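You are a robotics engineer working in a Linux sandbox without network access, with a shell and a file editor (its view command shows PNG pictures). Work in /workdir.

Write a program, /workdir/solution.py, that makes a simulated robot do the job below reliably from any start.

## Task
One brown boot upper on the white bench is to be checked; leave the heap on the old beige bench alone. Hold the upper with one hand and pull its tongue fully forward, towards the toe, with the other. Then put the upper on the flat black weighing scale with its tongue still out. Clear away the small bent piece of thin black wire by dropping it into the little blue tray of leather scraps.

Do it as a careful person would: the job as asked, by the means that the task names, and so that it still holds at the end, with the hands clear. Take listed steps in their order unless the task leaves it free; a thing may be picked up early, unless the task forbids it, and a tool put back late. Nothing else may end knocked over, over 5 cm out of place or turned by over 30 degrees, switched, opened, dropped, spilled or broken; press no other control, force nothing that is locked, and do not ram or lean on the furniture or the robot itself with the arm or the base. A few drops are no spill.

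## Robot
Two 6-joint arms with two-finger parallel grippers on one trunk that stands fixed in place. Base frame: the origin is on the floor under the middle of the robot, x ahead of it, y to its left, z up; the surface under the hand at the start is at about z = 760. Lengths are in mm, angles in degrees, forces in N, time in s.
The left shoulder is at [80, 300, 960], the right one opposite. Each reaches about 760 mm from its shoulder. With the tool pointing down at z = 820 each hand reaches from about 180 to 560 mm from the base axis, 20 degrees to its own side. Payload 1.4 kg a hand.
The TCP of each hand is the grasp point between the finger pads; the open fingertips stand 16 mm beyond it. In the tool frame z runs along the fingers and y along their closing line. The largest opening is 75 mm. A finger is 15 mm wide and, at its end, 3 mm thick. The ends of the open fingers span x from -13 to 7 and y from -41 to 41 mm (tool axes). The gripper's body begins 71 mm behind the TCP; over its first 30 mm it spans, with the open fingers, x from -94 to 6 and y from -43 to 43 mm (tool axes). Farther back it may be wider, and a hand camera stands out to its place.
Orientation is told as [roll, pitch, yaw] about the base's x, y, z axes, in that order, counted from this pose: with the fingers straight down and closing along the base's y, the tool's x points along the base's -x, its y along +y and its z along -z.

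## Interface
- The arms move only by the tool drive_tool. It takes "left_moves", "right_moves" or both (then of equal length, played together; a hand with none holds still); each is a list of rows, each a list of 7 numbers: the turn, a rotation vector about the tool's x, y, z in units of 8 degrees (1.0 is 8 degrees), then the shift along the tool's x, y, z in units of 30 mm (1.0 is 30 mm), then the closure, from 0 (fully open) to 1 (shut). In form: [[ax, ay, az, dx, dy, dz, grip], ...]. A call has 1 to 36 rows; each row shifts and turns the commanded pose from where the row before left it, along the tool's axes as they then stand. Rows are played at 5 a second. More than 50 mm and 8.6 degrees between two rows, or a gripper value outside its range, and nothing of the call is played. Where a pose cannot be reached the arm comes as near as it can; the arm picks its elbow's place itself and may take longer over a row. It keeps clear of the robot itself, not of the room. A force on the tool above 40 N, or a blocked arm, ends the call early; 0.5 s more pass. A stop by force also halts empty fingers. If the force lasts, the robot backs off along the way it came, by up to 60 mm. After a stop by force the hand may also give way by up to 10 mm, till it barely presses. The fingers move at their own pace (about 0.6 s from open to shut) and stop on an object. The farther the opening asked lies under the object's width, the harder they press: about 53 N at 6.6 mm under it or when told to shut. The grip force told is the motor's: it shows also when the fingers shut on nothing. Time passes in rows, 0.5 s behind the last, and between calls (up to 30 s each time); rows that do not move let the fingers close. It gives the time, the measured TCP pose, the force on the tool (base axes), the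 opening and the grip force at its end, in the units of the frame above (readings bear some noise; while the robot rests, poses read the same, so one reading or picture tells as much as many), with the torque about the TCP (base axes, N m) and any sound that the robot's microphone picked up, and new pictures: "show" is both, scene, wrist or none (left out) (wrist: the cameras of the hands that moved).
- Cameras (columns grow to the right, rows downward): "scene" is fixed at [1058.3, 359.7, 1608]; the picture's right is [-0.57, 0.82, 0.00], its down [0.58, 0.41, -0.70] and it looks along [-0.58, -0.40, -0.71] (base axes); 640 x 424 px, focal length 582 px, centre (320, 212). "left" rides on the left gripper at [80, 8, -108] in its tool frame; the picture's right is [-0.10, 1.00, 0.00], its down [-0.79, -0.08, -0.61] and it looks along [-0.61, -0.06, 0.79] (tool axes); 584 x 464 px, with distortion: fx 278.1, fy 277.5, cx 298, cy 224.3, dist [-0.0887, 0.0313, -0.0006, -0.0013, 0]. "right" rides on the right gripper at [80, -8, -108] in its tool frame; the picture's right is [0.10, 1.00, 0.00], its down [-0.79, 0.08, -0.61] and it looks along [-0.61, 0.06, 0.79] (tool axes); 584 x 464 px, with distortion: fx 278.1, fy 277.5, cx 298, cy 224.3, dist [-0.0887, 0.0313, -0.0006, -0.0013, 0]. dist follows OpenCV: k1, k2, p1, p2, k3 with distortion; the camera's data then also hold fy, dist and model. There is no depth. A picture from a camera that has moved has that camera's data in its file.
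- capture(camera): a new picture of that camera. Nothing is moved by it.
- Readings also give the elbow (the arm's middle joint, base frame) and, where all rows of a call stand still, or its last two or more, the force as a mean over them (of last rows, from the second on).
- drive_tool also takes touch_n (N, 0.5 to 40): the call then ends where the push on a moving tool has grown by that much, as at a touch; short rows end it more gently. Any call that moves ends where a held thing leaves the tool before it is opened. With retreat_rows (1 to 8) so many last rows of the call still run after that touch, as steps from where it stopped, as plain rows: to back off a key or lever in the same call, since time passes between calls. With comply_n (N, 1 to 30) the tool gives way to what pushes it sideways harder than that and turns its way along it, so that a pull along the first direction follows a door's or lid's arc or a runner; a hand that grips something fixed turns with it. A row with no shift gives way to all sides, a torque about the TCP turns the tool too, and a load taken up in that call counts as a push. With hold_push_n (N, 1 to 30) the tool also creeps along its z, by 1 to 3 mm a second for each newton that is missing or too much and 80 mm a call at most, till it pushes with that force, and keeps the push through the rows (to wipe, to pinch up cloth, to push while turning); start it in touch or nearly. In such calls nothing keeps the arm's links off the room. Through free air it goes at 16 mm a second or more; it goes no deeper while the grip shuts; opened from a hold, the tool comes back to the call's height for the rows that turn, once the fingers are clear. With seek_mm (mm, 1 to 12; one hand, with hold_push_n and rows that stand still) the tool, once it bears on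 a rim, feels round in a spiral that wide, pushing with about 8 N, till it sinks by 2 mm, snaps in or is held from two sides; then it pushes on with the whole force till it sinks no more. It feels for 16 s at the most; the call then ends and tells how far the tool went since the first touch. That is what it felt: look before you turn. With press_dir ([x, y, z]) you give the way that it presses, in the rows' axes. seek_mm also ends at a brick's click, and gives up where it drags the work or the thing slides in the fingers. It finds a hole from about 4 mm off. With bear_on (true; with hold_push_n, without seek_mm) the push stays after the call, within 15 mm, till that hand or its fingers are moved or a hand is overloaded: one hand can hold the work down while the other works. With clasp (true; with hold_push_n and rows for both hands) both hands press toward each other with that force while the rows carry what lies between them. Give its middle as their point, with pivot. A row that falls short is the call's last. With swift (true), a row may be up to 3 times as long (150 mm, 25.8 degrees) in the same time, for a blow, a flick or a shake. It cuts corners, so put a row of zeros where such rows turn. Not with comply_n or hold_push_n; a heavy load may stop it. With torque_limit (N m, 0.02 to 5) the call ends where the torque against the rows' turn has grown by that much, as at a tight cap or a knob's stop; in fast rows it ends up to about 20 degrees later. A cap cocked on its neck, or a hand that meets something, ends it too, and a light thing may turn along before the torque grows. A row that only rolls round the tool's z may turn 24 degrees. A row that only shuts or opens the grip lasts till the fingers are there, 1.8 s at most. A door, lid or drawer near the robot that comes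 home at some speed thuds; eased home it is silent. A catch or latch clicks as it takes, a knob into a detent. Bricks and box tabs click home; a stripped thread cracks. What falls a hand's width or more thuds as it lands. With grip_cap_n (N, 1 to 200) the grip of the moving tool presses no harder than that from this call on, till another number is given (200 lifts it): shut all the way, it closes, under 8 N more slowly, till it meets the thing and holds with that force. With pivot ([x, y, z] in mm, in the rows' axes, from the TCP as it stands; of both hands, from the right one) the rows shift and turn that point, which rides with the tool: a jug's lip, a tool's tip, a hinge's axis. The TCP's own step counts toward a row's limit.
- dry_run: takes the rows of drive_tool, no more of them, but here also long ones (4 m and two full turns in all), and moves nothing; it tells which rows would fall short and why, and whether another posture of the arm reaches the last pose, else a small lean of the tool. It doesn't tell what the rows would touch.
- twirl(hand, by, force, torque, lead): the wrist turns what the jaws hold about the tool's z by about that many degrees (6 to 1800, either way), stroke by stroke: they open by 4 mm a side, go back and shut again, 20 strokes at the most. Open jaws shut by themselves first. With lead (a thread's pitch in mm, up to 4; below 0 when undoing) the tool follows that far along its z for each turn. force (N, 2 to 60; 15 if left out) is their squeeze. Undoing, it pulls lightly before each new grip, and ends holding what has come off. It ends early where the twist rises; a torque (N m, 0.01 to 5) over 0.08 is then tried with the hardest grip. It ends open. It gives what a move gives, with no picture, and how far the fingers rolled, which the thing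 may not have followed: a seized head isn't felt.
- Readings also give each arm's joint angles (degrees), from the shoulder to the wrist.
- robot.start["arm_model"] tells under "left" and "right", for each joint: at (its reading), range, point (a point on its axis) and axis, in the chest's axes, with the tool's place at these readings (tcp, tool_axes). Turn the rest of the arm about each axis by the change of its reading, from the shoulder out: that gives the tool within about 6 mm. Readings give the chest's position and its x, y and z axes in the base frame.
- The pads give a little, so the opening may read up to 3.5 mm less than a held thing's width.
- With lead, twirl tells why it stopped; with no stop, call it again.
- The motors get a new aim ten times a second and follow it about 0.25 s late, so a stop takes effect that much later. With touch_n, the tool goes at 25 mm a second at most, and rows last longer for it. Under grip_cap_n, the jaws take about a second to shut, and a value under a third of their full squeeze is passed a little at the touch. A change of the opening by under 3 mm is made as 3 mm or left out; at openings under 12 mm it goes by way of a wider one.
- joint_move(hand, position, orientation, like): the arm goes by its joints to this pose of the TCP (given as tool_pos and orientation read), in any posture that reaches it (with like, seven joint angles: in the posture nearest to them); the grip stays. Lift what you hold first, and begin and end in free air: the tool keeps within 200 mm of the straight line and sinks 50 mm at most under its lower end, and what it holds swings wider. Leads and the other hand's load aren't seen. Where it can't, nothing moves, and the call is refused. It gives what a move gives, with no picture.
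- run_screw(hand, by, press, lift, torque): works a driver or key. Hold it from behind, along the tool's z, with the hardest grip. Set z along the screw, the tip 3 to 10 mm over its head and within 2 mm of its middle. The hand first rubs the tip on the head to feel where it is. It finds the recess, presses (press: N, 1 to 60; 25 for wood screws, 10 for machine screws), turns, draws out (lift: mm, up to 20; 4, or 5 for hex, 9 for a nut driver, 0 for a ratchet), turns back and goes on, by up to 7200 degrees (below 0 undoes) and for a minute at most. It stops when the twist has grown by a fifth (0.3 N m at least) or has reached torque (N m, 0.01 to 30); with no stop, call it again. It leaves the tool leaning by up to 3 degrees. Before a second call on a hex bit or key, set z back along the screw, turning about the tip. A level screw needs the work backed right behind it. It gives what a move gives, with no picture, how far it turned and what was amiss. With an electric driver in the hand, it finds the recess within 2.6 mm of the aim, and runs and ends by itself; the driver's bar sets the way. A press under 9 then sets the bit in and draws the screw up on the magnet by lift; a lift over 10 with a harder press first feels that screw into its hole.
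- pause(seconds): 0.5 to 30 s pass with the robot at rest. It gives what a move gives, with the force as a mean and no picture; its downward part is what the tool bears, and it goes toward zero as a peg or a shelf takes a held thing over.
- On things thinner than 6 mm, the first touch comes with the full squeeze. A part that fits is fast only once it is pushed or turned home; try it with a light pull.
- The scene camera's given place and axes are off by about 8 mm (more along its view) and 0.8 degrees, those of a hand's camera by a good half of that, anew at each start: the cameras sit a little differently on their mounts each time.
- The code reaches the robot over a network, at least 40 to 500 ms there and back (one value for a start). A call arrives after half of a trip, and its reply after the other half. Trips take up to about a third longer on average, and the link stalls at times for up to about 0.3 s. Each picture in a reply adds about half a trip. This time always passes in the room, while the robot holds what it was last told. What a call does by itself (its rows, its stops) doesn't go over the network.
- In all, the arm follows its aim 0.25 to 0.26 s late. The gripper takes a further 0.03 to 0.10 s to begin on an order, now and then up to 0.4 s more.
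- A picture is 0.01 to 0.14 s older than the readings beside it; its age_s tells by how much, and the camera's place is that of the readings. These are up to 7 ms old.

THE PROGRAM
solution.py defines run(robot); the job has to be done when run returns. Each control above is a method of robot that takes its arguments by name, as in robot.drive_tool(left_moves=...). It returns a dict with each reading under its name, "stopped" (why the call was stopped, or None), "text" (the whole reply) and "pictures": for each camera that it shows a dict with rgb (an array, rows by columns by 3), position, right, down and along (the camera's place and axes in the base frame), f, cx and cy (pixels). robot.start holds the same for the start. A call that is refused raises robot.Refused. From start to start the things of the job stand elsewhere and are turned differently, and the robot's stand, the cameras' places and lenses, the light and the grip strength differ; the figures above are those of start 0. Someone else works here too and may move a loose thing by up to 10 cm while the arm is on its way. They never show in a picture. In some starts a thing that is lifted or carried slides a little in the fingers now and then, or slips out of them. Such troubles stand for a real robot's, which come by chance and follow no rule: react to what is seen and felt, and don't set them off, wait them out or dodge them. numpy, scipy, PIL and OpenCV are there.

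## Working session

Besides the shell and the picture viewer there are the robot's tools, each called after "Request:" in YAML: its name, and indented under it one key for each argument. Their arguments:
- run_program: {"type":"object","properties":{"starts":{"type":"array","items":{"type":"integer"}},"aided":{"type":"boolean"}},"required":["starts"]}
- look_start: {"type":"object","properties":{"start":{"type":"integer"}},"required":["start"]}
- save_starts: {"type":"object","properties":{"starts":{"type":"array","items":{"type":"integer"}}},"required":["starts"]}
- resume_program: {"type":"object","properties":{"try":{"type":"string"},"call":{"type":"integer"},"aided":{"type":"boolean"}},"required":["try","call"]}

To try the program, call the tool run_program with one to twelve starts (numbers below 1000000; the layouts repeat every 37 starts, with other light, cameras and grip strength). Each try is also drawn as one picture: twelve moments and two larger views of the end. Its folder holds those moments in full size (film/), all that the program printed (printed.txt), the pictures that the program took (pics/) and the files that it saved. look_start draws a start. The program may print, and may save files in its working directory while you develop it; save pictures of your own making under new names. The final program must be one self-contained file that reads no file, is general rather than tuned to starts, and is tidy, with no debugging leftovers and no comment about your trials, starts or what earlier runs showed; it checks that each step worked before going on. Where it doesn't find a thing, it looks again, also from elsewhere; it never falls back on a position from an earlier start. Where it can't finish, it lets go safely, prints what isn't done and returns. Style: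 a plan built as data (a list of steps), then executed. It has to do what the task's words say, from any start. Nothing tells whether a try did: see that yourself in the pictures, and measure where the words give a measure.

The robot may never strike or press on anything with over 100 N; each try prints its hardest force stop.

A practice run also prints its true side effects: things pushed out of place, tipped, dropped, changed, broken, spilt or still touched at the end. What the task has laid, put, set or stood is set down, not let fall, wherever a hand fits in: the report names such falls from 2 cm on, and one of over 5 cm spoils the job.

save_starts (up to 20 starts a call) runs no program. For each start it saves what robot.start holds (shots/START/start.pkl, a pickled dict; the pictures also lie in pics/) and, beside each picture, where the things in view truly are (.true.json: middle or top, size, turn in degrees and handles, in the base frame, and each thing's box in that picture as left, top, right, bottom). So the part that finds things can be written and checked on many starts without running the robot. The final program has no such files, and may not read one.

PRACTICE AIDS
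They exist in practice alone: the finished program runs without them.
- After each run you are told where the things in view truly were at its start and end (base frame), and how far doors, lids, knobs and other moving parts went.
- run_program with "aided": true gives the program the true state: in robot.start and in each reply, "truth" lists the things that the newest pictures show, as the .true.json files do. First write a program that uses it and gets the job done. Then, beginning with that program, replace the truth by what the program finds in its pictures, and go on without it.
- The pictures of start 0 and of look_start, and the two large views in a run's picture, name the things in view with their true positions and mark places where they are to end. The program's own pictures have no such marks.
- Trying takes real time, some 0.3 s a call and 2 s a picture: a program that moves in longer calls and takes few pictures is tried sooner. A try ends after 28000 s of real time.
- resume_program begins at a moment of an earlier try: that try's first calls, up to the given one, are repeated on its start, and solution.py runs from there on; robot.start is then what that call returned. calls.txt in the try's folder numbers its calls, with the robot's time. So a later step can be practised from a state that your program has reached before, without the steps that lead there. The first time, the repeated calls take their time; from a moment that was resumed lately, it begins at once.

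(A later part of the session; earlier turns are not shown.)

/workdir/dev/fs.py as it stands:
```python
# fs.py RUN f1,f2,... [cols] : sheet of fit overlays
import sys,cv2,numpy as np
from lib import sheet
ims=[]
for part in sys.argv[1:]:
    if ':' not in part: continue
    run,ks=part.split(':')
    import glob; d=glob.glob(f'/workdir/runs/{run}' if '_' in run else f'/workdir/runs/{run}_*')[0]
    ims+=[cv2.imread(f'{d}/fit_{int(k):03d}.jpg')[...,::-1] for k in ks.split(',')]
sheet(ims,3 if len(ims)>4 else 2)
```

```bash
cd /workdir; cat src/f_world.py src/g_job.py
```

```text
# ----------------------------------------------------------------------------------------------
# Keeping track of the things
# ----------------------------------------------------------------------------------------------

CAMERAS = ("scene", "left", "right")
SURE = {"boot": 0.42, "scale": 0.55, "tray": 0.4, "wire": 0.78}  # the quality that is believed
FOOTPRINTS = [(name, box(np.linspace(*x, 18), np.linspace(*y, 16), (0,)), height, risk)
              for name, x, y, height, risk in (
                  ("scale", (-110, 110), (-85, 85), SCALE_HEIGHT, 0),
                  ("scale", (-94, -78), (-63, -47), SCALE_HEIGHT, 2),  # its tare button
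                  ("tray", (-45, 45), (-60, 60), TRAY_HEIGHT, 2),
                  ("wire", (-30, 30), (-18, 18), 27, 1))]
# The doubt about a thing's x, y, yaw and tongue, and about a hand's height and lean as it looks.
UNKNOWN, NEARBY = (1e3, 1e3, 1e4, 8), (60, 60, 15, 8)
HELD, CARRIED, SWUNG = (20, 20, 7, 8), (20, 20, 8, 1), (15, 15, 6, 30)
BIAS_DOUBT = {"boot": (15, 3), "scale": (10, 2), "tray": (15, 2), "wire": (12, 2)}
ON_THE_BENCH = (1, 2)
FIXED = 0.01


class World:
    """What the cameras have shown. Places are those to which the last hand to look would go."""

    def __init__(self, robot, arms):
        self.robot, self.arms = robot, arms
        self.sights, self.seen_by = {}, {}
        self.scene_bias = np.zeros(6)
        self.clutter = np.zeros((0, 2))
        self.chance = np.random.default_rng(0)
        first = {name: View(robot.start["pictures"][name], name, robot.start) for name in CAMERAS}
        self.whites = {name: view.white for name, view in first.items()}
        self.votes = {hand: [first[hand].finger_votes()] for hand in SIDE}

    def knows(self, *names):
        return all(name in self.sights for name in names)

    def level(self, name):
        """The height of what a thing stands on."""
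        if name == "boot" and self.knows("boot", "scale"):
            offset = self.sights["boot"].guess[:2] - self.sights["scale"].guess[:2]
            return BENCH + SCALE_HEIGHT * (abs(offset) < [110, 85]).all()
        return BENCH

    def frame(self, name):
        if name == "tongue":
            return self.frame("boot") @ hinge(self.tongue_angle())
        x, y, yaw = self.sights[name].guess[:3]
        return planar(x, y, wrap(2 * yaw) / 2 if name == "scale" else yaw, self.level(name))

    def tongue_angle(self):
        return self.sights["boot"].guess[3]

    def obstacles(self, but=None):
        return [Obstacle(place(self.frame(name), points), height, risk)
                for name, points, height, risk in FOOTPRINTS if self.knows(name) and name != but]

    def room_from_upper(self, point):
        return clearance(point[None], self.frame("boot"))

    def boot_cloud(self):
        body, tongue = (mesh.quads[::7, 0] for mesh in SHAPES["boot"][0].meshes)
        return np.r_[place(self.frame("boot"), body), place(self.frame("tongue"), tongue),
                     place(self.frame("boot"), body * [1.05, 1.1, 0])]

    def view(self, camera):
        """A new picture. Those of an open hand also show how its camera sits."""
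        picture, mount_error = self.robot.capture(camera=camera)["pictures"][camera], (0, 0, 0)
        if camera in SIDE:
            odds = 100 * np.mean(self.votes[camera], 0) - norm(MOUNT_ERRORS / [3.3, 3.5, 5])**2 / 2
            mount_error = MOUNT_ERRORS[np.argmax(odds)]
        view = View(picture, camera, self.arms.readings, self.whites[camera], mount_error)
        if camera in SIDE and self.arms.width(camera) > 25:
            self.votes[camera].append(view.finger_votes())
        return view

    def fit(self, name, view, level, prior, doubt):
        """The sight of a thing, or None. One that agrees with the prior needs less proof."""
        anywhere, doubt, sights = doubt[0] == UNKNOWN[0], np.array(doubt), []

        def proof(sight):
            change = sight.guess - prior
            agrees = norm(change[:2]) < 35 and abs(wrap(change[2])) < 12
            return sight.quality / SURE[name] / (1 if anywhere else 0.7 if agrees else 1.2)

        for _ in range(2):
            sights += search(view, name, level, prior, doubt, anywhere, self.chance)
            best = max(sights, key=proof)
            if not 0.1 < best.quality < SURE[name] + 0.1:
                break
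        if proof(best) <= 1:
            return None
        return best.thing.sharpen(view, best, level, prior, doubt) if name == "wire" else best

    def spot(self, name, view, doubt, bias_doubt=None):
        """Look for a thing in a view, and note it and the camera's bias if it shows."""
        if view.name in SIDE:
            bias, (height, lean) = self.arms.bias[view.name], bias_doubt or BIAS_DOUBT[name]
        else:
            first = name == "boot" and not self.sights  # this sets the scene camera's height
            bias, height, lean = self.scene_bias, 10 if first else FIXED, FIXED
        if name == "scale" and self.knows("boot"):
            view = view.without(self.boot_cloud() - bias[:3])
        known = self.sights[name].guess[:4] if self.knows(name) else (600, 0, 0, 0)
        sight = self.fit(name, view, self.level(name), np.r_[known, bias],
                         (*doubt, FIXED, FIXED, height, lean, lean, FIXED))
        if sight:
            self.sights[name], self.seen_by[name], bias[:] = sight, view.name, sight.guess[4:]
        return sight is not None

    def look(self, name, camera, doubt=NEARBY, bias_doubt=None):
        return self.spot(name, self.view(camera), doubt, bias_doubt)

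    def refresh(self):
        """Look again at the things round the upper, except one that it covers."""
        view = self.view("scene")
        for name in ("scale", "tray", "wire"):
            if self.knows(name) and self.room_from_upper(self.frame(name)[:2, 3]) > 90:
                self.spot(name, view, NEARBY)

    def held_upper(self, tool, grip):
        """The pose of the upper in a hand: the hand tells its height, the scene camera the rest."""
        view, guess, boot = self.view("scene"), self.sights["boot"].guess, tool @ inv(grip)
        view.pivot, level = tool[:3, 3] - self.scene_bias[:3], tool[2, 3] - grip[2, 3]
        prior = np.r_[boot[:2, 3], yaw_of(boot), guess[3], self.scene_bias]
        sight = self.fit("boot", view, level, prior, (*CARRIED, FIXED, FIXED, FIXED, 5, 5, FIXED))
        if sight:
            boot = (view.camera(self.scene_bias) @ inv(view.camera(sight.guess[4:]))
                    @ planar(*sight.guess[:3], level))
        guess[:3] = *boot[:2, 3], yaw_of(boot)
        return boot

    def align_scene(self):
        """Shift what the scene camera tells so that it shows the upper where a hand has it."""
        known = self.sights["boot"].guess[:4]
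        sight = self.fit("boot", self.view("scene"), self.level("boot"),
                         np.r_[known, self.scene_bias], (*NEARBY, *[FIXED] * 6))
        if sight and norm(known[:2] - sight.guess[:2]) < 80:
            offset = known[:2] - sight.guess[:2]
            self.scene_bias[:2] += offset
            for name, camera in self.seen_by.items():
                if camera == "scene" and name != "boot":
                    self.sights[name].guess[:2] += offset

    def scan(self, names, cameras):
        """Look for things all over the pictures of some cameras; return those not found."""
        for camera in cameras:
            if names:
                view = self.view(camera)
                names = [name for name in names if not self.spot(name, view, UNKNOWN)]
        return names

    def find(self, names):
        """Find things, if need be from more places, and park the hands; return those not found."""
        names = self.scan(names, CAMERAS)
        for hand in ("right", "left"):
            self.arms.park(hand)
        for hand, flip in (("right", np.eye(4)), ("left", MIRROR)):
            for lookout in LOOKOUTS:
                if names:
                    self.arms.travel(hand, flip @ lookout @ flip)
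                    names = self.scan(names, (hand, "scene"))
            self.arms.park(hand)
        for name in names:
            self.sights.pop(name, None)
            self.seen_by.pop(name, None)
        return names

    def note_clutter(self):
        """Note where the scene camera shows things that are no part of the job."""
        view = self.view("scene").without(self.boot_cloud() - self.scene_bias[:3])
        for points, height, _ in self.obstacles():
            view = view.without(np.r_[points, points + [0, 0, height]] - self.scene_bias[:3])
        spots = view.clutter() + self.scene_bias[:2]
        self.clutter = spots[[self.room_from_upper(spot) > 25 for spot in spots]]


# ----------------------------------------------------------------------------------------------
# The job
# ----------------------------------------------------------------------------------------------

# How far the fingers open for a thing, how hard they squeeze it, and how wide they then stand.
Pinch = namedtuple("Pinch", "opening squeeze least most")
PINCHES = {"boot": Pinch(40, FULL_SQUEEZE, 3, 16), "tongue": Pinch(60, 20, 6, 34),
           "wire": Pinch(66, FULL_SQUEEZE, 1, 12)}
TONGUE_OUT = 68.0
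SOLE = box((-130, 130), (-40, 40), (0,))
TOW_LEAD, TOW_PRESS = 35.0, 30.0
PAN_CENTRE = 18.0  # ahead of the middle of the scale


class Job:
    def __init__(self, robot):
        self.arms = Arms(robot)
        self.world = World(robot, self.arms)
        self.held = None  # the grip on the upper
        self.failed = []  # grips that were tried in vain, each with where the upper stood
        self.fetches = 0
        self.wire_cleared = False
        self.wire_source = None  # the tool's pose where it took the wire

    # Aiming and gripping

    def aim_at(self, part, grip):
        """The hand's goal, from a new look with its own camera."""
        name, doubt = ("boot", HELD) if part == "tongue" else (part, NEARBY)
        if not self.world.look(name, grip.hand, doubt):
            raise Setback(f"the {grip.hand} hand does not see the {part} where it was")
        return self.world.frame(part) @ grip.tool

    def hover_over(self, part, grip, opening):
        self.arms.travel(grip.hand, hover(grip.hand, self.world.frame(part) @ grip.tool))
        self.arms.set_width(grip.hand, opening)
        self.aim_at(part, grip)
        if part == "boot":
            self.world.align_scene()

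    def close_in(self, part, grip, distances, margin=0):
        """Bring a hand nearer and nearer to its grip, aiming anew each time; return its goal."""
        goal = self.world.frame(part) @ grip.tool
        for distance in distances:
            for _ in range(3):
                if ease(grip.hand, self.arms.as_read(grip.hand, goal)) < margin:
                    raise Setback(f"the {part} is out of reach")
                self.arms.settle(grip.hand, backed(goal, distance), within=3 + distance / 25)
                before, goal = goal, self.aim_at(part, grip)
                if apart(before, goal) > 25 + distance / 4:
                    raise Setback(f"the {part} is no longer where it was")
                if apart(before, goal) < 5 + distance / 8:
                    break
        return goal

    def shut_on(self, part, hand):
        self.arms.set_width(hand, 0, PINCHES[part].squeeze)
        if not self.is_pinching(part, hand):
            raise Setback(f"the {hand} hand missed the {part}")

    def is_pinching(self, part, hand):
        return PINCHES[part].least < self.arms.width(hand) < PINCHES[part].most

    # Handling the upper

    def usable(self, grips):
        boot = self.world.frame("boot")
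        return [grip for grip in grips
                if not any(grip is tried and apart(boot, at) < 40 for tried, at in self.failed)]

    def best_hold(self):
        return cheapest(self.usable(HOLDS), lambda grip: grip_cost(grip, self.world.frame("boot")))

    def take_upper(self, grip):
        self.failed.append((grip, self.world.frame("boot")))
        self.hover_over("boot", grip, PINCHES["boot"].opening)
        self.close_in("boot", grip, (STAND_OFF, 0))
        self.shut_on("boot", grip.hand)
        self.held, self.failed = grip, []
        self.check_hold()

    def check_hold(self):
        """See how the upper sits in the fingers, and return its pose."""
        hand = self.held.hand
        if not self.is_pinching("boot", hand):
            raise Setback("the upper slipped out")
        boot = self.world.held_upper(self.arms.tool(hand), self.held.tool)
        self.held = Grip(hand, inv(boot) @ self.arms.tool(hand))
        return boot

    def carry_upper(self, end):
        """Lift the held upper a little, carry it under the scene camera's eye and set it down."""
        hand, start = self.held.hand, self.world.frame("boot")
        self.held = Grip(hand, inv(start) @ self.arms.tool(hand))
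        obstacles = self.world.obstacles() + [Obstacle(self.world.clutter, 0, 1)]
        path, widths = carry_path(self.held, start, end, obstacles, DETOURS), []
        for leg in [[raised(start, LIFT)], *np.split(path[:-1], 4)]:
            self.arms.follow(hand, leg @ self.held.tool, 15)
            for _ in range(2):
                sag = leg[-1][2, 3] - place(self.check_hold(), SOLE)[:, 2].min()
                widths.append(self.arms.width(hand))
                over_bare_bench = leg[-1][2, 3] < BENCH + LIFT + 1
                if over_bare_bench and abs(widths[-1] - widths[0]) > 1.3:
                    raise Setback("the upper slides in the fingers")
                if sag < 12:
                    break
                self.arms.follow(hand, [leg[-1] @ self.held.tool], 15)
        self.arms.settle(hand, raised(end, 15) @ self.held.tool, pace=10, within=5)
        self.arms.touch_down(hand)
        self.check_hold()

    def let_go(self):
        """Open the hand that holds the upper, and take it away."""
        hand, self.held = self.held.hand, None
        self.arms.set_width(hand, PINCHES["boot"].opening)
        self.arms.park(hand)

    def tow_upper(self, hook, path):
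        """Rest shut fingertips in the upper's throat and slide it over the bench."""
        self.failed.append((hook, self.world.frame("boot")))
        self.hover_over("boot", hook, 0)
        goal = self.close_in("boot", hook, (STAND_OFF, 20))
        boot = self.world.frame("boot")
        if apart(boot, path[0]) > 40:
            raise Setback("the upper is no longer where it was")
        self.arms.settle(hook.hand, raised(goal, 5))
        self.arms.touch_down(hook.hand)
        # The soft arm has to be led below and ahead of the throat, and eased back at the end.
        path = shifted(path, (boot - path[0])[:3, 3])
        pulling = path @ shifted(hook.tool, [15 + TOW_LEAD, 0, -10 - TOW_PRESS])
        pulling[0] = boot @ shifted(hook.tool, [20, 0, -10 - TOW_PRESS])
        away = path[-1] @ shifted(hook.tool, np.array([[12, 0, -10], [10, 0, 40]]))
        self.arms.follow(hook.hand, [*pulling, *away], 10)
        self.arms.park(hook.hand)

    def place_on_scale(self):
        """The pose that the upper is to have."""
        return self.world.frame("scale") @ planar(PAN_CENTRE, 0, TURN_ON_SCALE, SCALE_HEIGHT)

    # The steps, each with its check

    def survey(self):
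        self.world.find(["boot", "scale", "tray", "wire"])
        if self.world.knows("boot"):
            self.world.refresh()
            self.world.note_clutter()

    def upper_and_scale_found(self):
        return self.world.knows("boot", "scale")

    def fetch_upper(self):
        boot = self.world.frame("boot")
        obstacles, clutter = self.world.obstacles(), self.world.clutter
        spot_costs = turning_costs(obstacles, clutter)
        turn = best_turn(self.usable(TURNS), boot, spot_costs, obstacles)
        tow = best_tow(self.usable(HOOKS), boot, spot_costs, obstacles, clutter)
        self.fetches += 1
        if tow and not (turn and turn.cost < tow.cost):
            self.tow_upper(tow.grip, tow.path)
        elif turn:
            self.take_upper(turn.grip)
            self.carry_upper(turn.path[-1])
            self.let_go()
        if self.world.find(["boot"]):
            raise Setback("the upper is not to be seen")

    def upper_in_reach(self):
        """A strained hold will do only where fetching has not led to a better one."""
        hold = self.best_hold()
        return bool(hold) and grip_cost(hold, self.world.frame("boot")) < 1.2 + self.fetches

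    def hold_upper(self):
        self.take_upper(self.best_hold())

    def upper_held(self):
        return self.held is not None and self.is_pinching("boot", "left")

    def present_tongue(self):
        obstacles = self.world.obstacles()
        costs = crowding(SPOTS, obstacles, self.world.clutter) + working_cost(SPOTS)
        move = best_move(HOLDS[:1], [0], self.world.frame("boot"), costs, obstacles)
        if move is None:
            raise Setback("there is no place to work on the upper")
        self.carry_upper(move.path[-1])

    def tongue_in_reach(self):
        return self.tongue_out() or working_cost(self.world.frame("boot")) < 1.5

    def pull_tongue(self):
        grip = cheapest(PULLS, lambda grip: pull_cost(grip, self.world.frame("boot")))
        if grip is None:
            raise Setback("the tongue is out of reach")
        self.hover_over("tongue", grip, PINCHES["tongue"].opening)
        self.close_in("tongue", grip, (STAND_OFF, 0))
        self.shut_on("tongue", "right")
        pinch = inv(self.world.frame("tongue")) @ self.arms.tool("right")
        angles = np.linspace(self.world.tongue_angle(), TONGUE_TRAVEL + 7, 13)[1:]
        for leg in np.split(self.world.frame("boot") @ hinge(angles) @ pinch, [5, 9, 11]):
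            self.arms.follow("right", leg, 12)
        # The hand stops pressing before it leaves, upwards over the tongue's curled edge.
        pulled = self.arms.tool("right")
        self.arms.set_width("right", 55)
        self.arms.settle("right", raised(pulled, 3), within=6)
        self.arms.follow("right", [raised(backed(pulled, way), 15) for way in (45, STAND_OFF)], 15)
        self.world.sights["boot"].guess[3] = TONGUE_OUT - 3
        seen = self.world.look("boot", "right", SWUNG)
        self.arms.park("right")
        if not seen:
            self.world.look("boot", "scene", SWUNG)
        self.check_hold()

    def tongue_out(self):
        return self.world.tongue_angle() > TONGUE_OUT

    def weigh_upper(self):
        self.world.refresh()
        self.carry_upper(self.place_on_scale())

    def upper_on_scale(self):
        distance, angle = gap(self.world.frame("boot"), self.place_on_scale())
        return distance < (20 if self.held else 35) and angle < 15

    def release_upper(self):
        self.let_go()
        self.world.look("boot", "scene")

    def upper_done(self):
        return (self.upper_and_scale_found() and self.held is None and self.upper_on_scale()
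                and self.tongue_out())

    def find_wire(self):
        self.world.find(["tray", "wire"])

    def wire_and_tray_found(self):
        return self.world.knows("tray", "wire")

    def pick_wire(self):
        grip = best_wire_grip(self.world.frame("wire"), self.world.sights["wire"].thing,
                              self.world.obstacles(but="wire"), self.arms.bias["right"])
        if grip is None:
            raise Setback("the wire is out of reach")
        self.hover_over("wire", grip, PINCHES["wire"].opening)
        goal = self.close_in("wire", grip, (STAND_OFF + 15, 40))
        for _ in range(3):
            self.arms.settle("right", raised(goal, 25))
            self.arms.feel_bench("right")
            self.world.look("wire", "right", bias_doubt=ON_THE_BENCH)
            goal = self.world.frame("wire") @ grip.tool
            if gap(goal, self.arms.tool("right"))[0] < 12:
                break
        if self.world.sights["wire"].thing.middle[2] > 15:  # off the bench, nothing is swept up
            self.arms.settle("right", raised(self.arms.tool("right"), 7))
        else:
            self.arms.set_width("right", 20)
            self.arms.touch_down("right")
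        self.shut_on("wire", "right")
        self.wire_source = self.arms.tool("right")
        self.arms.settle("right", raised(self.wire_source, 100), within=10)

    def wire_held(self):
        return self.wire_source is not None and self.is_pinching("wire", "right")

    def drop_wire(self):
        self.world.look("tray", "scene")
        lookout = tray_lookout(self.world.frame("tray"))
        self.arms.travel("right", lookout)
        if not self.world.look("tray", "right"):
            raise Setback("the right hand does not see the tray where it was")
        drop = best_drop(self.world.frame("tray"), self.world.obstacles(but="wire"),
                         self.arms.bias["right"])
        if drop is None:
            raise Setback("the tray is out of reach")
        goal = self.close_in("tray", drop, (70, 25), margin=-7)
        self.arms.settle("right", goal, within=5)
        if not self.wire_held():
            raise Setback("the wire slipped out")
        self.arms.set_width("right", 35)
        self.arms.follow("right", [backed(raised(goal, 15), 50), lookout], 15)
        self.arms.set_width("right", 0)
        if not self.wire_held():  # it may have hung on a finger
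            self.arms.park("right")
            self.wire_cleared = bool(self.world.scan(["wire"], ("scene", "right")))

    def wire_done(self):
        return self.wire_cleared

    def recover(self):
        """Set down the upper if it is held, take the hands away and look at everything anew."""
        for hand in ("right", "left"):
            with tolerating(f"taking the {hand} hand away"):
                if self.held and self.held.hand == hand:
                    if self.is_pinching("boot", hand):
                        with tolerating("setting the upper down"):
                            self.arms.touch_down(hand)
                    self.let_go()
                elif 0 < self.arms.width(hand) < 35 and not (hand == "right" and self.wire_held()):
                    self.arms.set_width(hand, 45)
                self.arms.park(hand)
        with tolerating("looking round"):
            self.world.find(["boot", "tray"] + ["wire"] * (not self.wire_held()))

    def finish(self):
        """If the wire could not be dropped into the tray, lay it down where it was."""
        if self.wire_held():
            with tolerating("laying the wire down"):
                self.arms.travel("right", hover("right", self.wire_source))
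                self.arms.settle("right", raised(self.wire_source, 14))
                self.arms.touch_down("right")
            with tolerating("letting the wire go"):
                self.arms.set_width("right", 35)
                self.arms.park("right")


Step = namedtuple("Step", "title action check setbacks")  # it is given up after so many setbacks
PLAN = [
    [Step("find the upper and the scale", Job.survey, Job.upper_and_scale_found, 2),
     Step("bring the upper within the left hand's reach", Job.fetch_upper, Job.upper_in_reach, 10),
     Step("hold the upper", Job.hold_upper, Job.upper_held, 8),
     Step("stand it in the right hand's reach", Job.present_tongue, Job.tongue_in_reach, 8),
     Step("pull the tongue fully forward", Job.pull_tongue, Job.tongue_out, 6),
     Step("put the upper on the scale", Job.weigh_upper, Job.upper_on_scale, 8),
     Step("leave it there with its tongue out", Job.release_upper, Job.upper_done, 4)],
    [Step("find the wire and the tray", Job.find_wire, Job.wire_and_tray_found, 2),
     Step("pick up the wire", Job.pick_wire, Job.wire_held, 8),
     Step("drop the wire into the tray", Job.drop_wire, Job.wire_done, 6)],
]
REPEATS = 4


def carry_out(job, steps):
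    """Take each step till its check holds, starting over after a setback. Return those not done."""
    setbacks = [0] * len(steps)
    while True:
        try:
            for number, step in enumerate(steps):
                for _ in range(REPEATS):
                    if steps[-1].check(job) or step.check(job):
                        break
                    step.action(job)
                if not (steps[-1].check(job) or step.check(job)):
                    raise Setback("the check fails")
            return []
        except Setback as trouble:
            print(f"Setback in '{step.title}': {trouble}.")
            job.recover()
            setbacks[number] += 1
            if setbacks[number] == step.setbacks:
                return steps[number:]


def run(robot):
    job = Job(robot)
    undone = [step.title for steps in PLAN for step in carry_out(job, steps)]
    job.finish()
    print("Not done: " + "; ".join(undone) + "." if undone else "All steps are done and checked.")
```

```bash
cd /workdir; cat runs/028_start149/printed.txt; grep -n "" runs/028_start149/log.txt | tail -70 | cut -c1-220
```

```text
Setback in 'drop the wire into the tray': the tray is out of reach.
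All steps are done and checked.
120:let_go
121:   c101 t208 n3 l[525 315 906][16 -58 -28] F[-0 0 3] w40.6 m47 {'grip_cap_n': 200}  
122:   c102 t211 n10 l[431 326 973][12 -52 -24] F[3 0 -2] w40.6 m44   
123:   c103 t213 n8 l[282 340 1021][-3 -12 0] F[-4 -2 -4] w40.6 m12   
124:   c104 t214 n1 l[282 341 1020][-3 -12 1] F[0 -0 0] w40.6 m12   
125:  f41 boot/scene q0.72 [583 255 -21 74] b[-4.1 0.0 -0.0]  T[579 259 -21 75] z18 tilt0 
126:pick_wire
127:   c106 t220 n16 r[508 -296 989][14 -1 -100] F[-8 -1 -4] w55.4 m12   
128:   c107 t221 n1 r[510 -293 987][13 -1 -100] F[-6 0 -2] w55.4 m12   
129:   c108 t223 n3 r[511 -293 988][14 -1 -100] F[-6 -1 -2] w66.3 m12 {'grip_cap_n': 200}  
130:  f42 wire/right q0.98 [593 -285 -114 0] b[-6.9 0.2 3.3]  T[592 -286 774 -116] 
131:   c110 t228 n10 r[582 -285 874][13 -1 -99] F[-12 0 -0] w66.3 m9   
132:  f43 wire/right q0.96 [593 -287 -114 0] b[-5.1 -0.2 4.1]  T[592 -286 774 -116] 
133:   c112 t232 n4 r[596 -288 825][14 -1 -99] F[3 -0 2] w66.3 m10   
134:   c113 t233 n1 r[589 -287 815][13 -1 -99] F[-7 -0 0] w66.3 m11   
135:   c114 t234 n1 r[590 -288 817][14 -1 -99] F[-2 0 -1] w66.3 m11   
136:   c115 t235 n1 r[595 -289 824][14 -1 -99] F[8 0 -0] w66.3 m10   
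137:   c116 t236 n1 r[591 -288 820][14 -1 -99] F[2 -0 0] w66.3 m11   
138:  f44 wire/right q0.92 [593 -289 -114 0] b[-7.5 -0.9 5.6]  T[592 -286 774 -116] 
139:   c118 t239 n1 r[600 -291 819][16 0 -99] F[-4 1 3] w66.3 m11   
140:   c119 t240 n1 r[597 -292 808][15 -0 -98] F[-0 0 2] w66.3 m11   
141:   c120 t243 n8 r[597 -292 788][15 -0 -98] F[-7 0 4] w66.3 m12 {'hold_push_n': 3}  
142:   c121 t246 n8 r[597 -292 787][15 0 -98] F[-5 1 6] w66.3 m12 {'hold_push_n': 3}  
143:  f45 wire/right q0.72 [593 -289 -110 0] b[-4.9 3.2 12.3]  T[592 -286 774 -116] 
144:   c123 t250 n1 r[597 -291 788][15 0 -98] F[-6 -0 4] w66.3 m12   
145:   c124 t251 n1 r[598 -292 788][15 0 -98] F[-2 0 0] w66.3 m11   
146:   c125 t252 n1 r[598 -292 789][15 0 -98] F[0 0 1] w66.3 m11   
147:   c126 t253 n1 r[594 -291 789][14 0 -98] F[-4 0 -2] w66.3 m11   
148:   c127 t254 n1 r[597 -291 792][14 0 -98] F[9 -0 -2] w66.3 m11   
149:shut_on wire right
150:   c128 t256 n3 r[598 -291 796][15 -0 -98] F[2 -0 -0] w3.1 m11 {'grip_cap_n': 200}  
151:   c129 t259 n7 r[597 -292 888][14 -0 -98] F[-2 -0 -2] w3.1 m5   
152:drop_wire
153:  f46 tray/scene q0.80 [807 -153 -48 -0] b[-4.1 -0.0 -0.0]  T[806 -143 777 -48] 
154:   c131 t265 n24 r[708 -175 895][-17 -72 27] F[-2 -1 2] w3.1 m18   
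155:   c132 t267 n2 r[706 -173 876][-18 -71 27] F[-2 -1 2] w3.1 m19   
156:  f47 tray/right q0.29 [817 -124 -45 -0] b[5.9 2.9 11.3]  T[806 -143 777 -48] 
157:   c134 t270 n3 r[734 -143 866][-28 -78 40] F[-8 -2 3] w3.1 m14   
158:   c135 t271 n1 r[738 -141 872][-30 -79 42] F[-7 -1 2] w3.1 m14   
159:  f48 tray/right q0.35 [841 -107 -43 -0] b[0.7 2.6 10.9]  T[806 -143 777 -48] 
160:!! Setback the tray is out of reach
161:recover
162:   c137 t276 n13 r[636 -167 957][-11 -61 23] F[-2 0 -4] w3.1 m23   
163:   c138 t280 n16 r[287 -340 1016][-3 -22 0] F[5 1 2] w3.1 m23   
164:   c139 t281 n1 r[282 -340 1009][-3 -20 1] F[-0 0 0] w3.1 m23   
165:  f49 boot/scene q0.71 [583 255 -21 74] b[-4.1 -0.0 -0.0]  T[579 259 -21 75] z18 tilt0 
166:  f50 tray/scene q0.80 [807 -153 132 -0] b[-4.1 -0.0 -0.0]  T[806 -143 777 -48] 
167:drop_wire
168:  f51 tray/scene q0.80 [807 -153 132 -0] b[-4.1 -0.0 -0.0]  T[806 -143 777 -48] 
169:   c142 t289 n17 r[702 -177 872][-14 -70 23] F[-10 -3 3] w2.9 m19   
170:   c143 t290 n1 r[706 -174 870][-14 -70 24] F[-1 -0 2] w2.9 m18   
171:  f52 tray/right q0.61 [820 -128 132 -0] b[-5.4 1.6 6.5]  T[806 -143 777 -48] 
172:   c145 t293 n4 r[732 -150 888][-20 -80 32] F[-7 -2 2] w2.9 m16   
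173:  f53 tray/right q0.76 [798 -137 133 -0] b[-14.9 0.5 4.2]  T[806 -143 777 -48] 
174:   c147 t296 n2 r[711 -153 881][-6 -78 20] F[7 2 -5] w2.9 m20   
175:   c148 t297 n2 r[713 -159 904][-8 -80 21] F[6 2 -2] w2.9 m20   
176:   c149 t298 n1 r[712 -160 900][-8 -79 21] F[4 0 -1] w2.9 m20   
177:  f54 tray/right q0.76 [799 -141 132 -0] b[-16.2 0.5 3.6]  T[806 -143 777 -48] 
178:   c151 t301 n4 r[752 -151 897][-8 -79 21] F[-12 -4 1] w2.9 m10   
179:   c152 t302 n1 r[754 -151 888][-8 -79 20] F[-0 -0 -1] w2.9 m9   
180:  f55 tray/right q0.77 [799 -139 132 -0] b[-15.9 0.4 3.5]  T[806 -143 777 -48] 
181:   c154 t305 n2 r[779 -146 880][-6 -78 19] F[-16 -3 2] w2.9 m3   
182:   c155 t307 n3 r[780 -146 880][-6 -78 18] F[-3 -1 1] w34.8 m3 {'grip_cap_n': 200}  
183:   c156 t310 n10 r[701 -170 865][-2 -62 12] F[-3 1 -3] w34.8 m14   
184:   c157 t311 n3 r[701 -170 865][-2 -62 13] F[1 0 -2] w0.0 m14 {'grip_cap_n': 200}  
185:   c158 t315 n13 r[611 -190 992][-2 -56 12] F[-2 0 -4] w0.0 m20   
186:   c159 t319 n16 r[281 -341 1032][-0 -15 0] F[5 1 4] w0.0 m13   
187:   c160 t320 n1 r[278 -340 1027][-0 -14 0] F[-0 0 1] w0.0 m13   
188:  f56 wire/scene q0.37 NO [705 243 139 0] b[-4.1 -0.0 -0.0]  T[805 -121 779 86] 
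189:  f57 wire/right q0.40 NO [292 -142 87 0] b[-5.0 0.6 1.0]  T[805 -121 779 86] 
```

```bash
cd /workdir; cat runs/028_start143/printed.txt; cat runs/028_start147/printed.txt; cat dev/z_debug.py
```

```text
Setback in 'bring the upper within the left hand's reach': the right hand does not see the boot where it was.
Setback in 'pick up the wire': the right hand did not get to its place.
All steps are done and checked.
Setback in 'bring the upper within the left hand's reach': a move was stopped (stopped in row 2 (right hand): the held thing left the tool; the commanded pose is now the measured one).
Setback in 'put the upper on the scale': a move was stopped (stopped in row 6 (left hand): the held thing left the tool; the commanded pose is now the measured one).
Setback in 'put the upper on the scale': a move was stopped (stopped in row 5 (left hand): the held thing left the tool; the commanded pose is now the measured one).
All steps are done and checked.


# ---- development logging ----
import time as _time, json as _json, pickle as _pickle, traceback as _tb
np.set_printoptions(precision=0, suppress=True, linewidth=200)
_L = open("log.txt", "w"); _N = [0, 0]; _T = {}; _R = [None]; _FITS = []
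def _log(*a):
    print(*a, file=_L, flush=True)
def _r(v, k=0):
    return "[" + " ".join(f"{x:.{k}f}" for x in np.ravel(v)) + "]"
class _Spy:
    def __init__(s, robot):
        s.r = robot; s.start = robot.start; s.Refused = robot.Refused; s.note(robot.start)
        if len(s.start.get("pictures") or {}) < 3:
            z = [[0] * 7] * 4; r = dict(robot.drive_tool(left_moves=z, right_moves=z))
            r["pictures"] = {c: s.capture(c)["pictures"][c] for c in CAMERAS}; s.start = r
    def note(s, r):
        for t in r.get("truth") or []:
            if t.get("centre", [0, 0])[1] > -480: _T[t["name"]] = t
    def capture(s, camera):
        r = s.r.capture(camera=camera); s.note(r); _N[0] += 1; _N[1] += 1; return r
    def __getattr__(s, name):
        def call(**kw):
            r = getattr(s.r, name)(**kw); _N[0] += 1
            hs = [h for h in SIDE if h + "_moves" in kw or kw.get("hand") == h]
            opt = {k: v for k, v in kw.items() if not k.endswith("_moves") and k != "press_dir"}
            _log(f"   c{_N[0]} t{r['time']:.0f} n{len(kw.get(hs[0]+'_moves', []))}", *[f"{h[0]}{_r(r[h+'_tool_pos'])}{_r(r[h+'_orientation'])} F{_r(r[h+'_wrist_force'])} w{r[h+'_width']:.1f} m{ease(h, read_tool(r, h)):.0f}" for h in hs], opt or "", r["stopped"] or "", r.get("sound") or "")
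            return r
        return call
def _truth(name):
    if name == "boot" and "boot upper" in _T:
        b = _T["boot upper"]; return f"T{_r([*b['centre'][:2], b['yaw'], _T.get('boot tongue', {}).get('now', -1)])} z{b['foot_top_z'][0]-760:.0f} tilt{b['tilt']}"
    k = {"scale": "kitchen scale", "tray": "scrap tray", "wire": "bent wire tie"}.get(name)
    return f"T{_r([*_T[k]['centre'], _T[k]['yaw']])}" if k in _T else ""
def _draw(view, s, level, text):
    im = (255 * np.clip(view.rgb / 1.15, 0, 1)**.75).astype(np.uint8).copy()
    if s.thing is not None:
        if hasattr(s.thing, "points"): P = s.thing.track(view, s.guess[None], level)[0][::2]; col = (255, 0, 0)
        else: P = s.thing.edges(view, s.thing.parts(view, s.guess, level))[0]; col = (0, 255, 0)
        for p in P.round().astype(int): cv2.circle(im, tuple(p.tolist()), 0, col, -1)
    cv2.putText(im, text, (4, 16), 0, .55, (255, 0, 255), 2); return im
_fit = World.fit; _search = search; _last = []
def search(*a):
    s = _search(*a); _last.extend(s); return s
def _fit2(self, name, view, lv, prior, doubt):
    t0 = _time.time(); _last.clear(); got = _fit(self, name, view, lv, prior, doubt); k = len(_FITS); s = got or max(_last, key=lambda s: s.quality)
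    _FITS.append(dict(name=name, cam=view.name, pic=_N[1], prior=prior.copy(), doubt=doubt, level=lv, guess=s.guess.copy(), q=s.quality, frame=view.frame, given=view.given, pivot=view.pivot, white=view.white, ok=got is not None,
                      readings={a: b for a, b in self.arms.readings.items() if a not in ("pictures", "arm_model", "truth")}, truth=dict(_T)))
    _log(f"  f{k} {name}/{view.name} q{s.quality:.2f}{'' if got else ' NO'} {_r(s.guess[:4])} b{_r(s.guess[6:9], 1)}", f"h{lv-760-(s.guess[6]-prior[6]):.0f}" if view.name == "scene" and doubt[7] > 1 else "", _truth(name), _r((inv(view.given) @ view.frame)[:3, 3]) if view.name in SIDE and len(self.votes[view.name]) < 3 else "")
    cv2.imwrite(f"fit_{k:03d}.jpg", _draw(view, s, lv, f"f{k} {name} {s.quality:.2f}")[..., ::-1])
    return got
World.fit = _fit2
def _wrap(cls, name):
    f = getattr(cls, name)
    def g(self, *a, **k):
        _log(f"{name}", *[(_r([x[0, 3], x[1, 3], yaw_of(x)]) if getattr(x, "shape", 0) == (4, 4) else _r([x[-1, 0, 3], x[-1, 1, 3], yaw_of(x[-1]), x[:, 2, 3].max() - 760]) if getattr(x, "ndim", 0) == 3 else f"{x.hand} {_r(x.tool[:3,3])} z{_r(x.tool[:3,2],2)}" if isinstance(x, Grip) else x if isinstance(x, str) else _r(x) if getattr(x, "shape", 0) == (3,) else "") for x in a])
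        try: return f(self, *a, **k)
        except Setback as e:
            if not getattr(e, "told", 0): _log("!! Setback", e); e.told = 1
            raise
    setattr(cls, name, g); return g
for _n in ("take_upper", "carry_upper", "let_go", "tow_upper", "recover", "shut_on"): _wrap(Job, _n)
PLAN = [[s._replace(action=_wrap(Job, s.action.__name__)) for s in steps] for steps in PLAN]
_run = run
def run(robot):
    try: _run(_Spy(robot))
    except Exception: _log(_tb.format_exc()); raise
    finally: _pickle.dump(_FITS, open("fits.pkl", "wb"))
```

```bash
cd /workdir/dev; python fs.py 028_start149:47,48,52,53,54,55; cat ../runs/028_start143/log.txt | grep -n -B14 -A6 "Setback" | cut -c1-200
```

```text
67-   c55 t100 n3 l[471 37 885][10 -32 -5] F[2 -3 0] w40.1 m15 {'grip_cap_n': 200}  
68-   c56 t102 n8 l[406 28 974][10 -32 -5] F[4 -3 1] w40.1 m13   
69-   c57 t106 n16 l[277 341 1018][-3 -12 1] F[4 0 3] w40.1 m13   
70-   c58 t107 n1 l[280 340 1016][-4 -13 1] F[-1 0 2] w40.1 m14   
71-  f24 boot/scene q0.85 [404 -2 -170 4] b[2.3 -0.0 -0.0]  T[409 4 -170 4] z0 tilt0 
72-fetch_upper
73-take_upper right [-79 29 115] z[-0.51 0.04 -0.86]
74-   c60 t113 n16 r[428 -24 980][-6 -30 19] F[-4 -6 -4] w75.1 m13   
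75-   c61 t114 n1 r[431 -20 977][-7 -31 18] F[-5 -5 -4] w75.1 m13   
76-   c62 t116 n3 r[431 -20 977][-7 -31 18] F[-1 -2 0] w40.1 m13 {'grip_cap_n': 200}  
77-  f25 boot/right q0.67 [414 -8 -169 6] b[6.3 3.3 -3.3]  T[409 4 -170 4] z0 tilt0 [1 7 4]
78-  f26 boot/scene q0.86 [404 -2 -170 4] b[2.3 -0.0 -0.0]  T[409 4 -170 4] z0 tilt0 
79-   c65 t120 n4 r[457 -23 935][-10 -26 20] F[-2 -1 0] w40.1 m10   
80-  f27 boot/right q0.38 NO [362 9 -166 0] b[-2.1 0.6 -4.2]  T[364 37 -168 4] z0 tilt0 
81:!! Setback the right hand does not see the boot where it was
82-recover
83-   c67 t125 n9 r[402 -31 1018][-9 -25 21] F[4 2 0] w40.1 m7   
84-   c68 t129 n16 r[279 -341 1008][-3 -8 0] F[6 2 4] w40.1 m13   
85-   c69 t130 n1 r[278 -340 1005][-3 -7 0] F[-2 1 -0] w40.1 m13   
86-  f28 boot/scene q0.84 [358 35 -170 4] b[2.3 -0.0 -0.0]  T[353 45 -169 4] z0 tilt0 
87-  f29 tray/scene q0.75 [728 -264 -13 -0] b[2.3 -0.0 -0.0]  T[720 -246 777 -13] 
--
215-  f69 wire/right q0.95 [524 -205 -174 0] b[4.3 2.1 -4.1]  T[528 -200 774 -175] 
216-   c182 t328 n7 r[492 -223 863][0 -16 22] F[-7 -2 -0] w66.3 m20   
217-   c183 t330 n1 r[490 -225 858][-0 -16 22] F[-2 -1 2] w66.3 m20   
218-  f70 wire/right q0.94 [524 -208 -174 -0] b[0.4 2.2 -5.2]  T[528 -200 774 -175] 
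219-   c185 t333 n4 r[500 -223 810][-0 -14 23] F[2 0 -0] w66.3 m20   
220-   c186 t334 n1 r[506 -221 815][-0 -14 22] F[3 0 1] w66.3 m19   
221-  f71 wire/right q0.93 [522 -208 -172 -0] b[-2.1 2.3 -6.3]  T[528 -200 774 -175] 
222-   c188 t337 n2 r[516 -218 806][0 -14 23] F[-8 -2 1] w66.3 m16   
223-   c189 t339 n8 r[515 -218 785][0 -14 23] F[-2 -1 2] w66.3 m17 {'hold_push_n': 3}  
224-   c190 t342 n8 r[514 -218 773][0 -14 23] F[2 0 5] w66.3 m18 {'hold_push_n': 3}  
225-   c191 t344 n8 r[514 -218 773][0 -14 23] F[2 -1 5] w66.3 m18 {'hold_push_n': 3}  
226-  f72 wire/right q0.62 [602 -171 -162 -0] b[41.5 0.0 -11.3]  T[528 -200 774 -175] 
227-   c193 t349 n7 r[547 -202 753][6 -3 29] F[-4 -2 4] w66.3 m-4   
228-   c194 t350 n4 r[573 -193 739][6 -9 30] F[0 -1 -3] w66.3 m-4   
229:!! Setback the right hand did not get to its place
230-recover
231-   c195 t354 n15 r[492 -217 932][6 -10 31] F[1 0 -2] w66.3 m5   
232-   c196 t357 n10 r[280 -342 971][1 1 1] F[4 0 1] w66.3 m14   
233-   c197 t358 n1 r[279 -342 970][0 1 -0] F[2 -0 2] w66.3 m14   
234-  f73 boot/scene q0.83 [519 208 -20 73] b[2.3 -0.0 -0.0]  T[521 208 -20 75] z18 tilt0 
235-  f74 tray/scene q0.75 [720 -253 168 -0] b[2.3 -0.0 -0.0]  T[720 -246 777 -13] 
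```

View /workdir/viz/a.png

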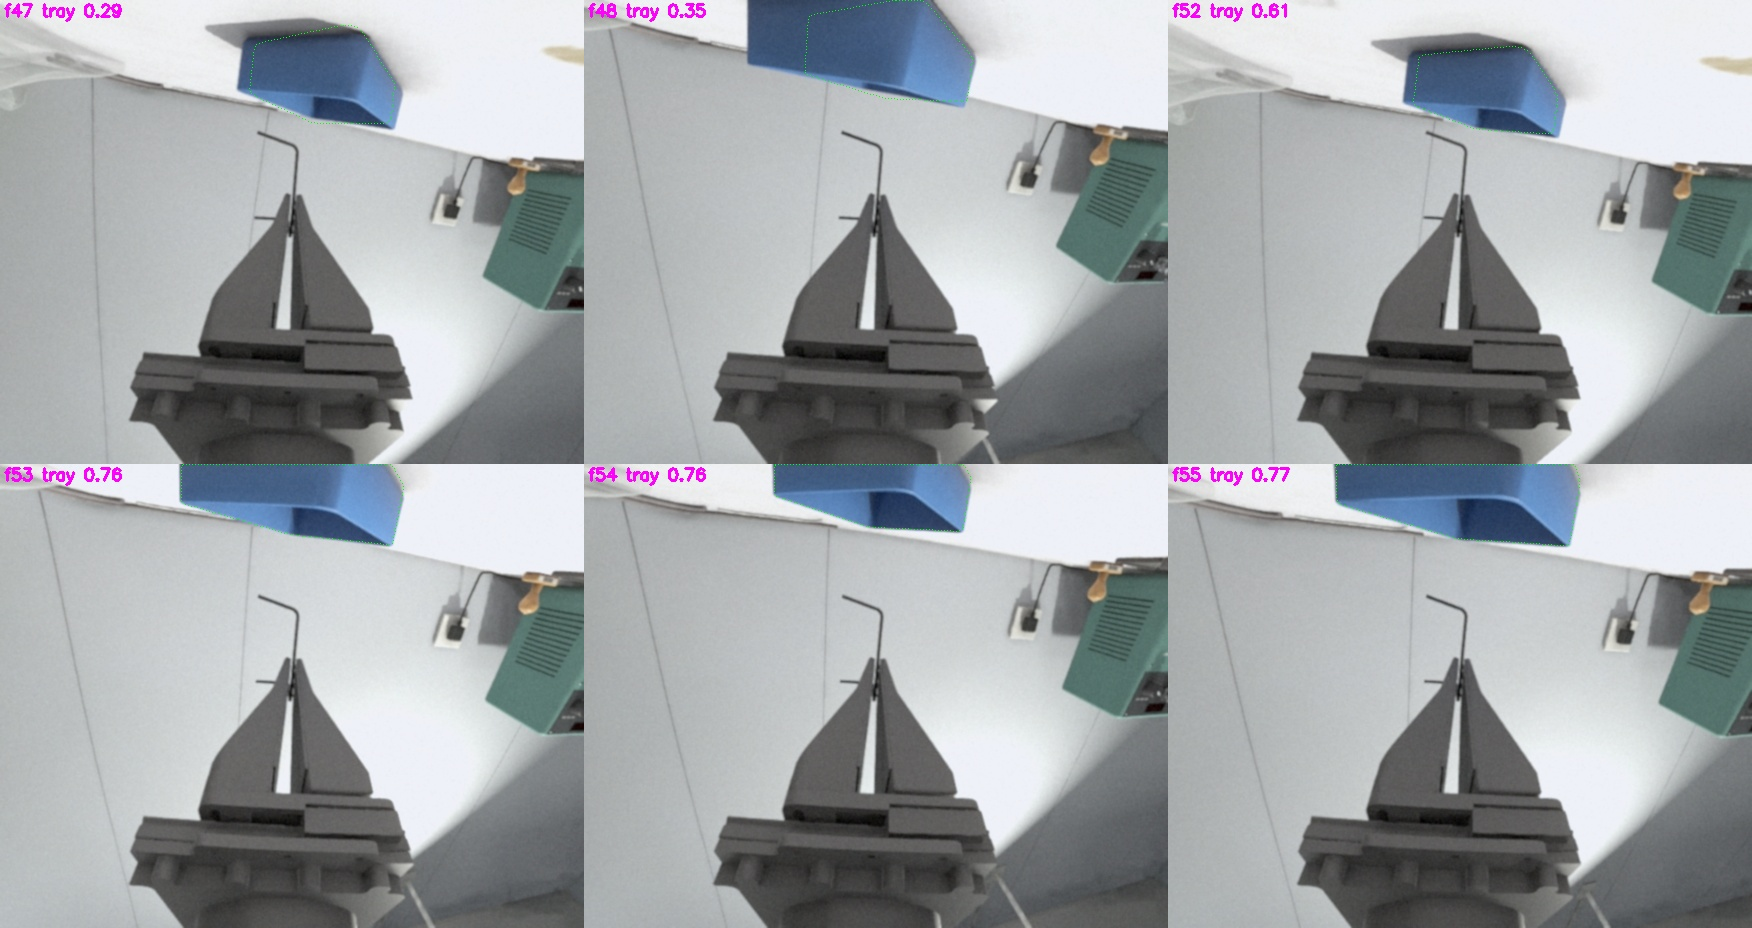

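```bash
cd /workdir/dev; cat fs.py; python fs.py 028_start149:44,45 028_start143:71,72; cat t_w3.py; cat lib.py
```

```text
# fs.py RUN f1,f2,... [cols] : sheet of fit overlays
import sys,cv2,numpy as np
from lib import sheet
ims=[]
for part in sys.argv[1:]:
    if ':' not in part: continue
    run,ks=part.split(':')
    import glob; d=glob.glob(f'/workdir/runs/{run}' if '_' in run else f'/workdir/runs/{run}_*')[0]
    ims+=[cv2.imread(f'{d}/fit_{int(k):03d}.jpg')[...,::-1] for k in ks.split(',')]
sheet(ims,3 if len(ims)>4 else 2)
# wire search anywhere: at the starts, and in the end pictures that have no wire
from t_w import *
w=W(); t0=time.time(); res=[]
d10=np.array((*UNKNOWN,FIXED,FIXED,FIXED,FIXED,FIXED,FIXED))
for s in STARTS:
    st=load(s); v=View(st['pictures']['scene'],'scene',st); T=start_truth(s)
    if 'wire' not in T: continue
    r=w.fit('wire',v,760.,np.r_[600,np.zeros(9)],d10)
    if r is None: res.append(f'{s}:none')
    else:
        k=SHAPES['wire'].index(r.thing); e=norm(r.guess[:2]-T['wire'][:2])
        if k or e>35 or abs(wrap(r.guess[2]-T['wire'][2]))>15: res.append(f'{s}:rest{k} e{e:.0f} q{r.quality:.2f}')
print(res,time.time()-t0); Q=[]
for d in sorted(glob.glob('/workdir/runs/02[3-6]*')):
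    F=pickle.load(open(d+'/fits.pkl','rb'))
    if len(F)>200: continue
    P=[x for x in sorted(glob.glob(d+'/pics/*.png'),key=lambda x:int(os.path.basename(x).split('_')[0])) if not os.path.basename(x).startswith('000')]
    for f in F[-2:]:
        S=search(view(P[f['pic']-1],f),'wire',760.,f['prior'],np.array(f['doubt']),True,w.chance); b=max(S,key=lambda s:s.quality)
        Q.append((round(float(b.quality),2),round(float(f['q']),2),f['cam'],SHAPES['wire'].index(b.thing) if b.thing else -1,b.guess[:2].round().tolist(),d[-8:]))
for q in sorted(Q)[-8:]: print(q)
import sys,json,pickle,time,glob,os
def use(parts='abc'):
    g={}
    for f in sorted(glob.glob('/workdir/src/[%s]_*.py'%parts)): exec(compile(open(f).read(),f,'exec'),g)
    return g
import numpy as np, cv2
np.set_printoptions(precision=1,suppress=True,linewidth=170)
def load(s): return pickle.load(open(f'/workdir/shots/{s}/start.pkl','rb'))
NAMES={'boot upper':'boot','kitchen scale':'scale','scrap tray':'tray','bent wire tie':'wire'}
def truths(ts):
    d={}
    for t in ts:
        if t['name']=='boot upper' and t['centre'][1]<-450: continue
        if t['name'] in NAMES: d[NAMES[t['name']]]=np.array([*t['centre'][:2],t['yaw']+(90 if t['name']=='kitchen scale' else 0)])
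        if t['name']=='kitchen scale pan': d['scale']=np.array([t['top'][0]-18,t['top'][1],0.])
        if t['name']=='boot tongue' and t['centre'][1]>-450: d['ang']=t['now']
    return d
def start_truth(s):
    d={}
    for c in ('scene','left','right'): d.update(truths(json.load(open(f'/workdir/shots/{s}/pics/000_{c}.true.json'))['things']))
    return d
STARTS=list(range(37))+list(range(1000,1020))
def sheet(ims,cols,path='/workdir/viz/a.png'):
    h=max(i.shape[0] for i in ims); w=max(i.shape[1] for i in ims); rows=-(-len(ims)//cols)
    S=np.zeros((h*rows,w*cols,3),np.uint8)
    for k,i in enumerate(ims): S[h*(k//cols):h*(k//cols)+i.shape[0],w*(k%cols):w*(k%cols)+i.shape[1]]=i
    cv2.imwrite(path,S[...,::-1])
def draw(view,sights,level=760.,text='',mask=True):
    im=(255*np.clip(view.rgb/1.15,0,1)**.75).astype(np.uint8).copy()
    if mask: im[view.free<.5]=(im[view.free<.5]*.7+[60,0,0]).astype(np.uint8)
    for s in sights:
        if s is None or s.thing is None: continue
        if hasattr(s.thing,'points'): P=s.thing.track(view,s.guess[None],level)[0][::2]; col=(255,0,0)
        else: P=s.thing.edges(view,s.thing.parts(view,s.guess,level))[0]; col=(0,255,0)
        for p in P.round().astype(int): cv2.circle(im,tuple(p.tolist()),0,col,-1)
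    cv2.putText(im,text,(4,16),0,.55,(255,0,255),2); return im
def replay(G,run,k):
    "the view of fit k of a debug run"
    d=glob.glob(f'/workdir/runs/{run}*')[0]; f=pickle.load(open(d+'/fits.pkl','rb'))[k]
    p=sorted(glob.glob(d+'/pics/*.png')); p=[x for x in p if not os.path.basename(x).startswith('000')][f['pic']-1]
    pic=json.load(open(p[:-4]+'.json')); pic['rgb']=cv2.imread(p)[...,::-1]
    return G['View'](pic,f['cam'],f['readings'],f.get('white'),(np.linalg.inv(f['given'])@f['frame'])[:3,3]),f
```

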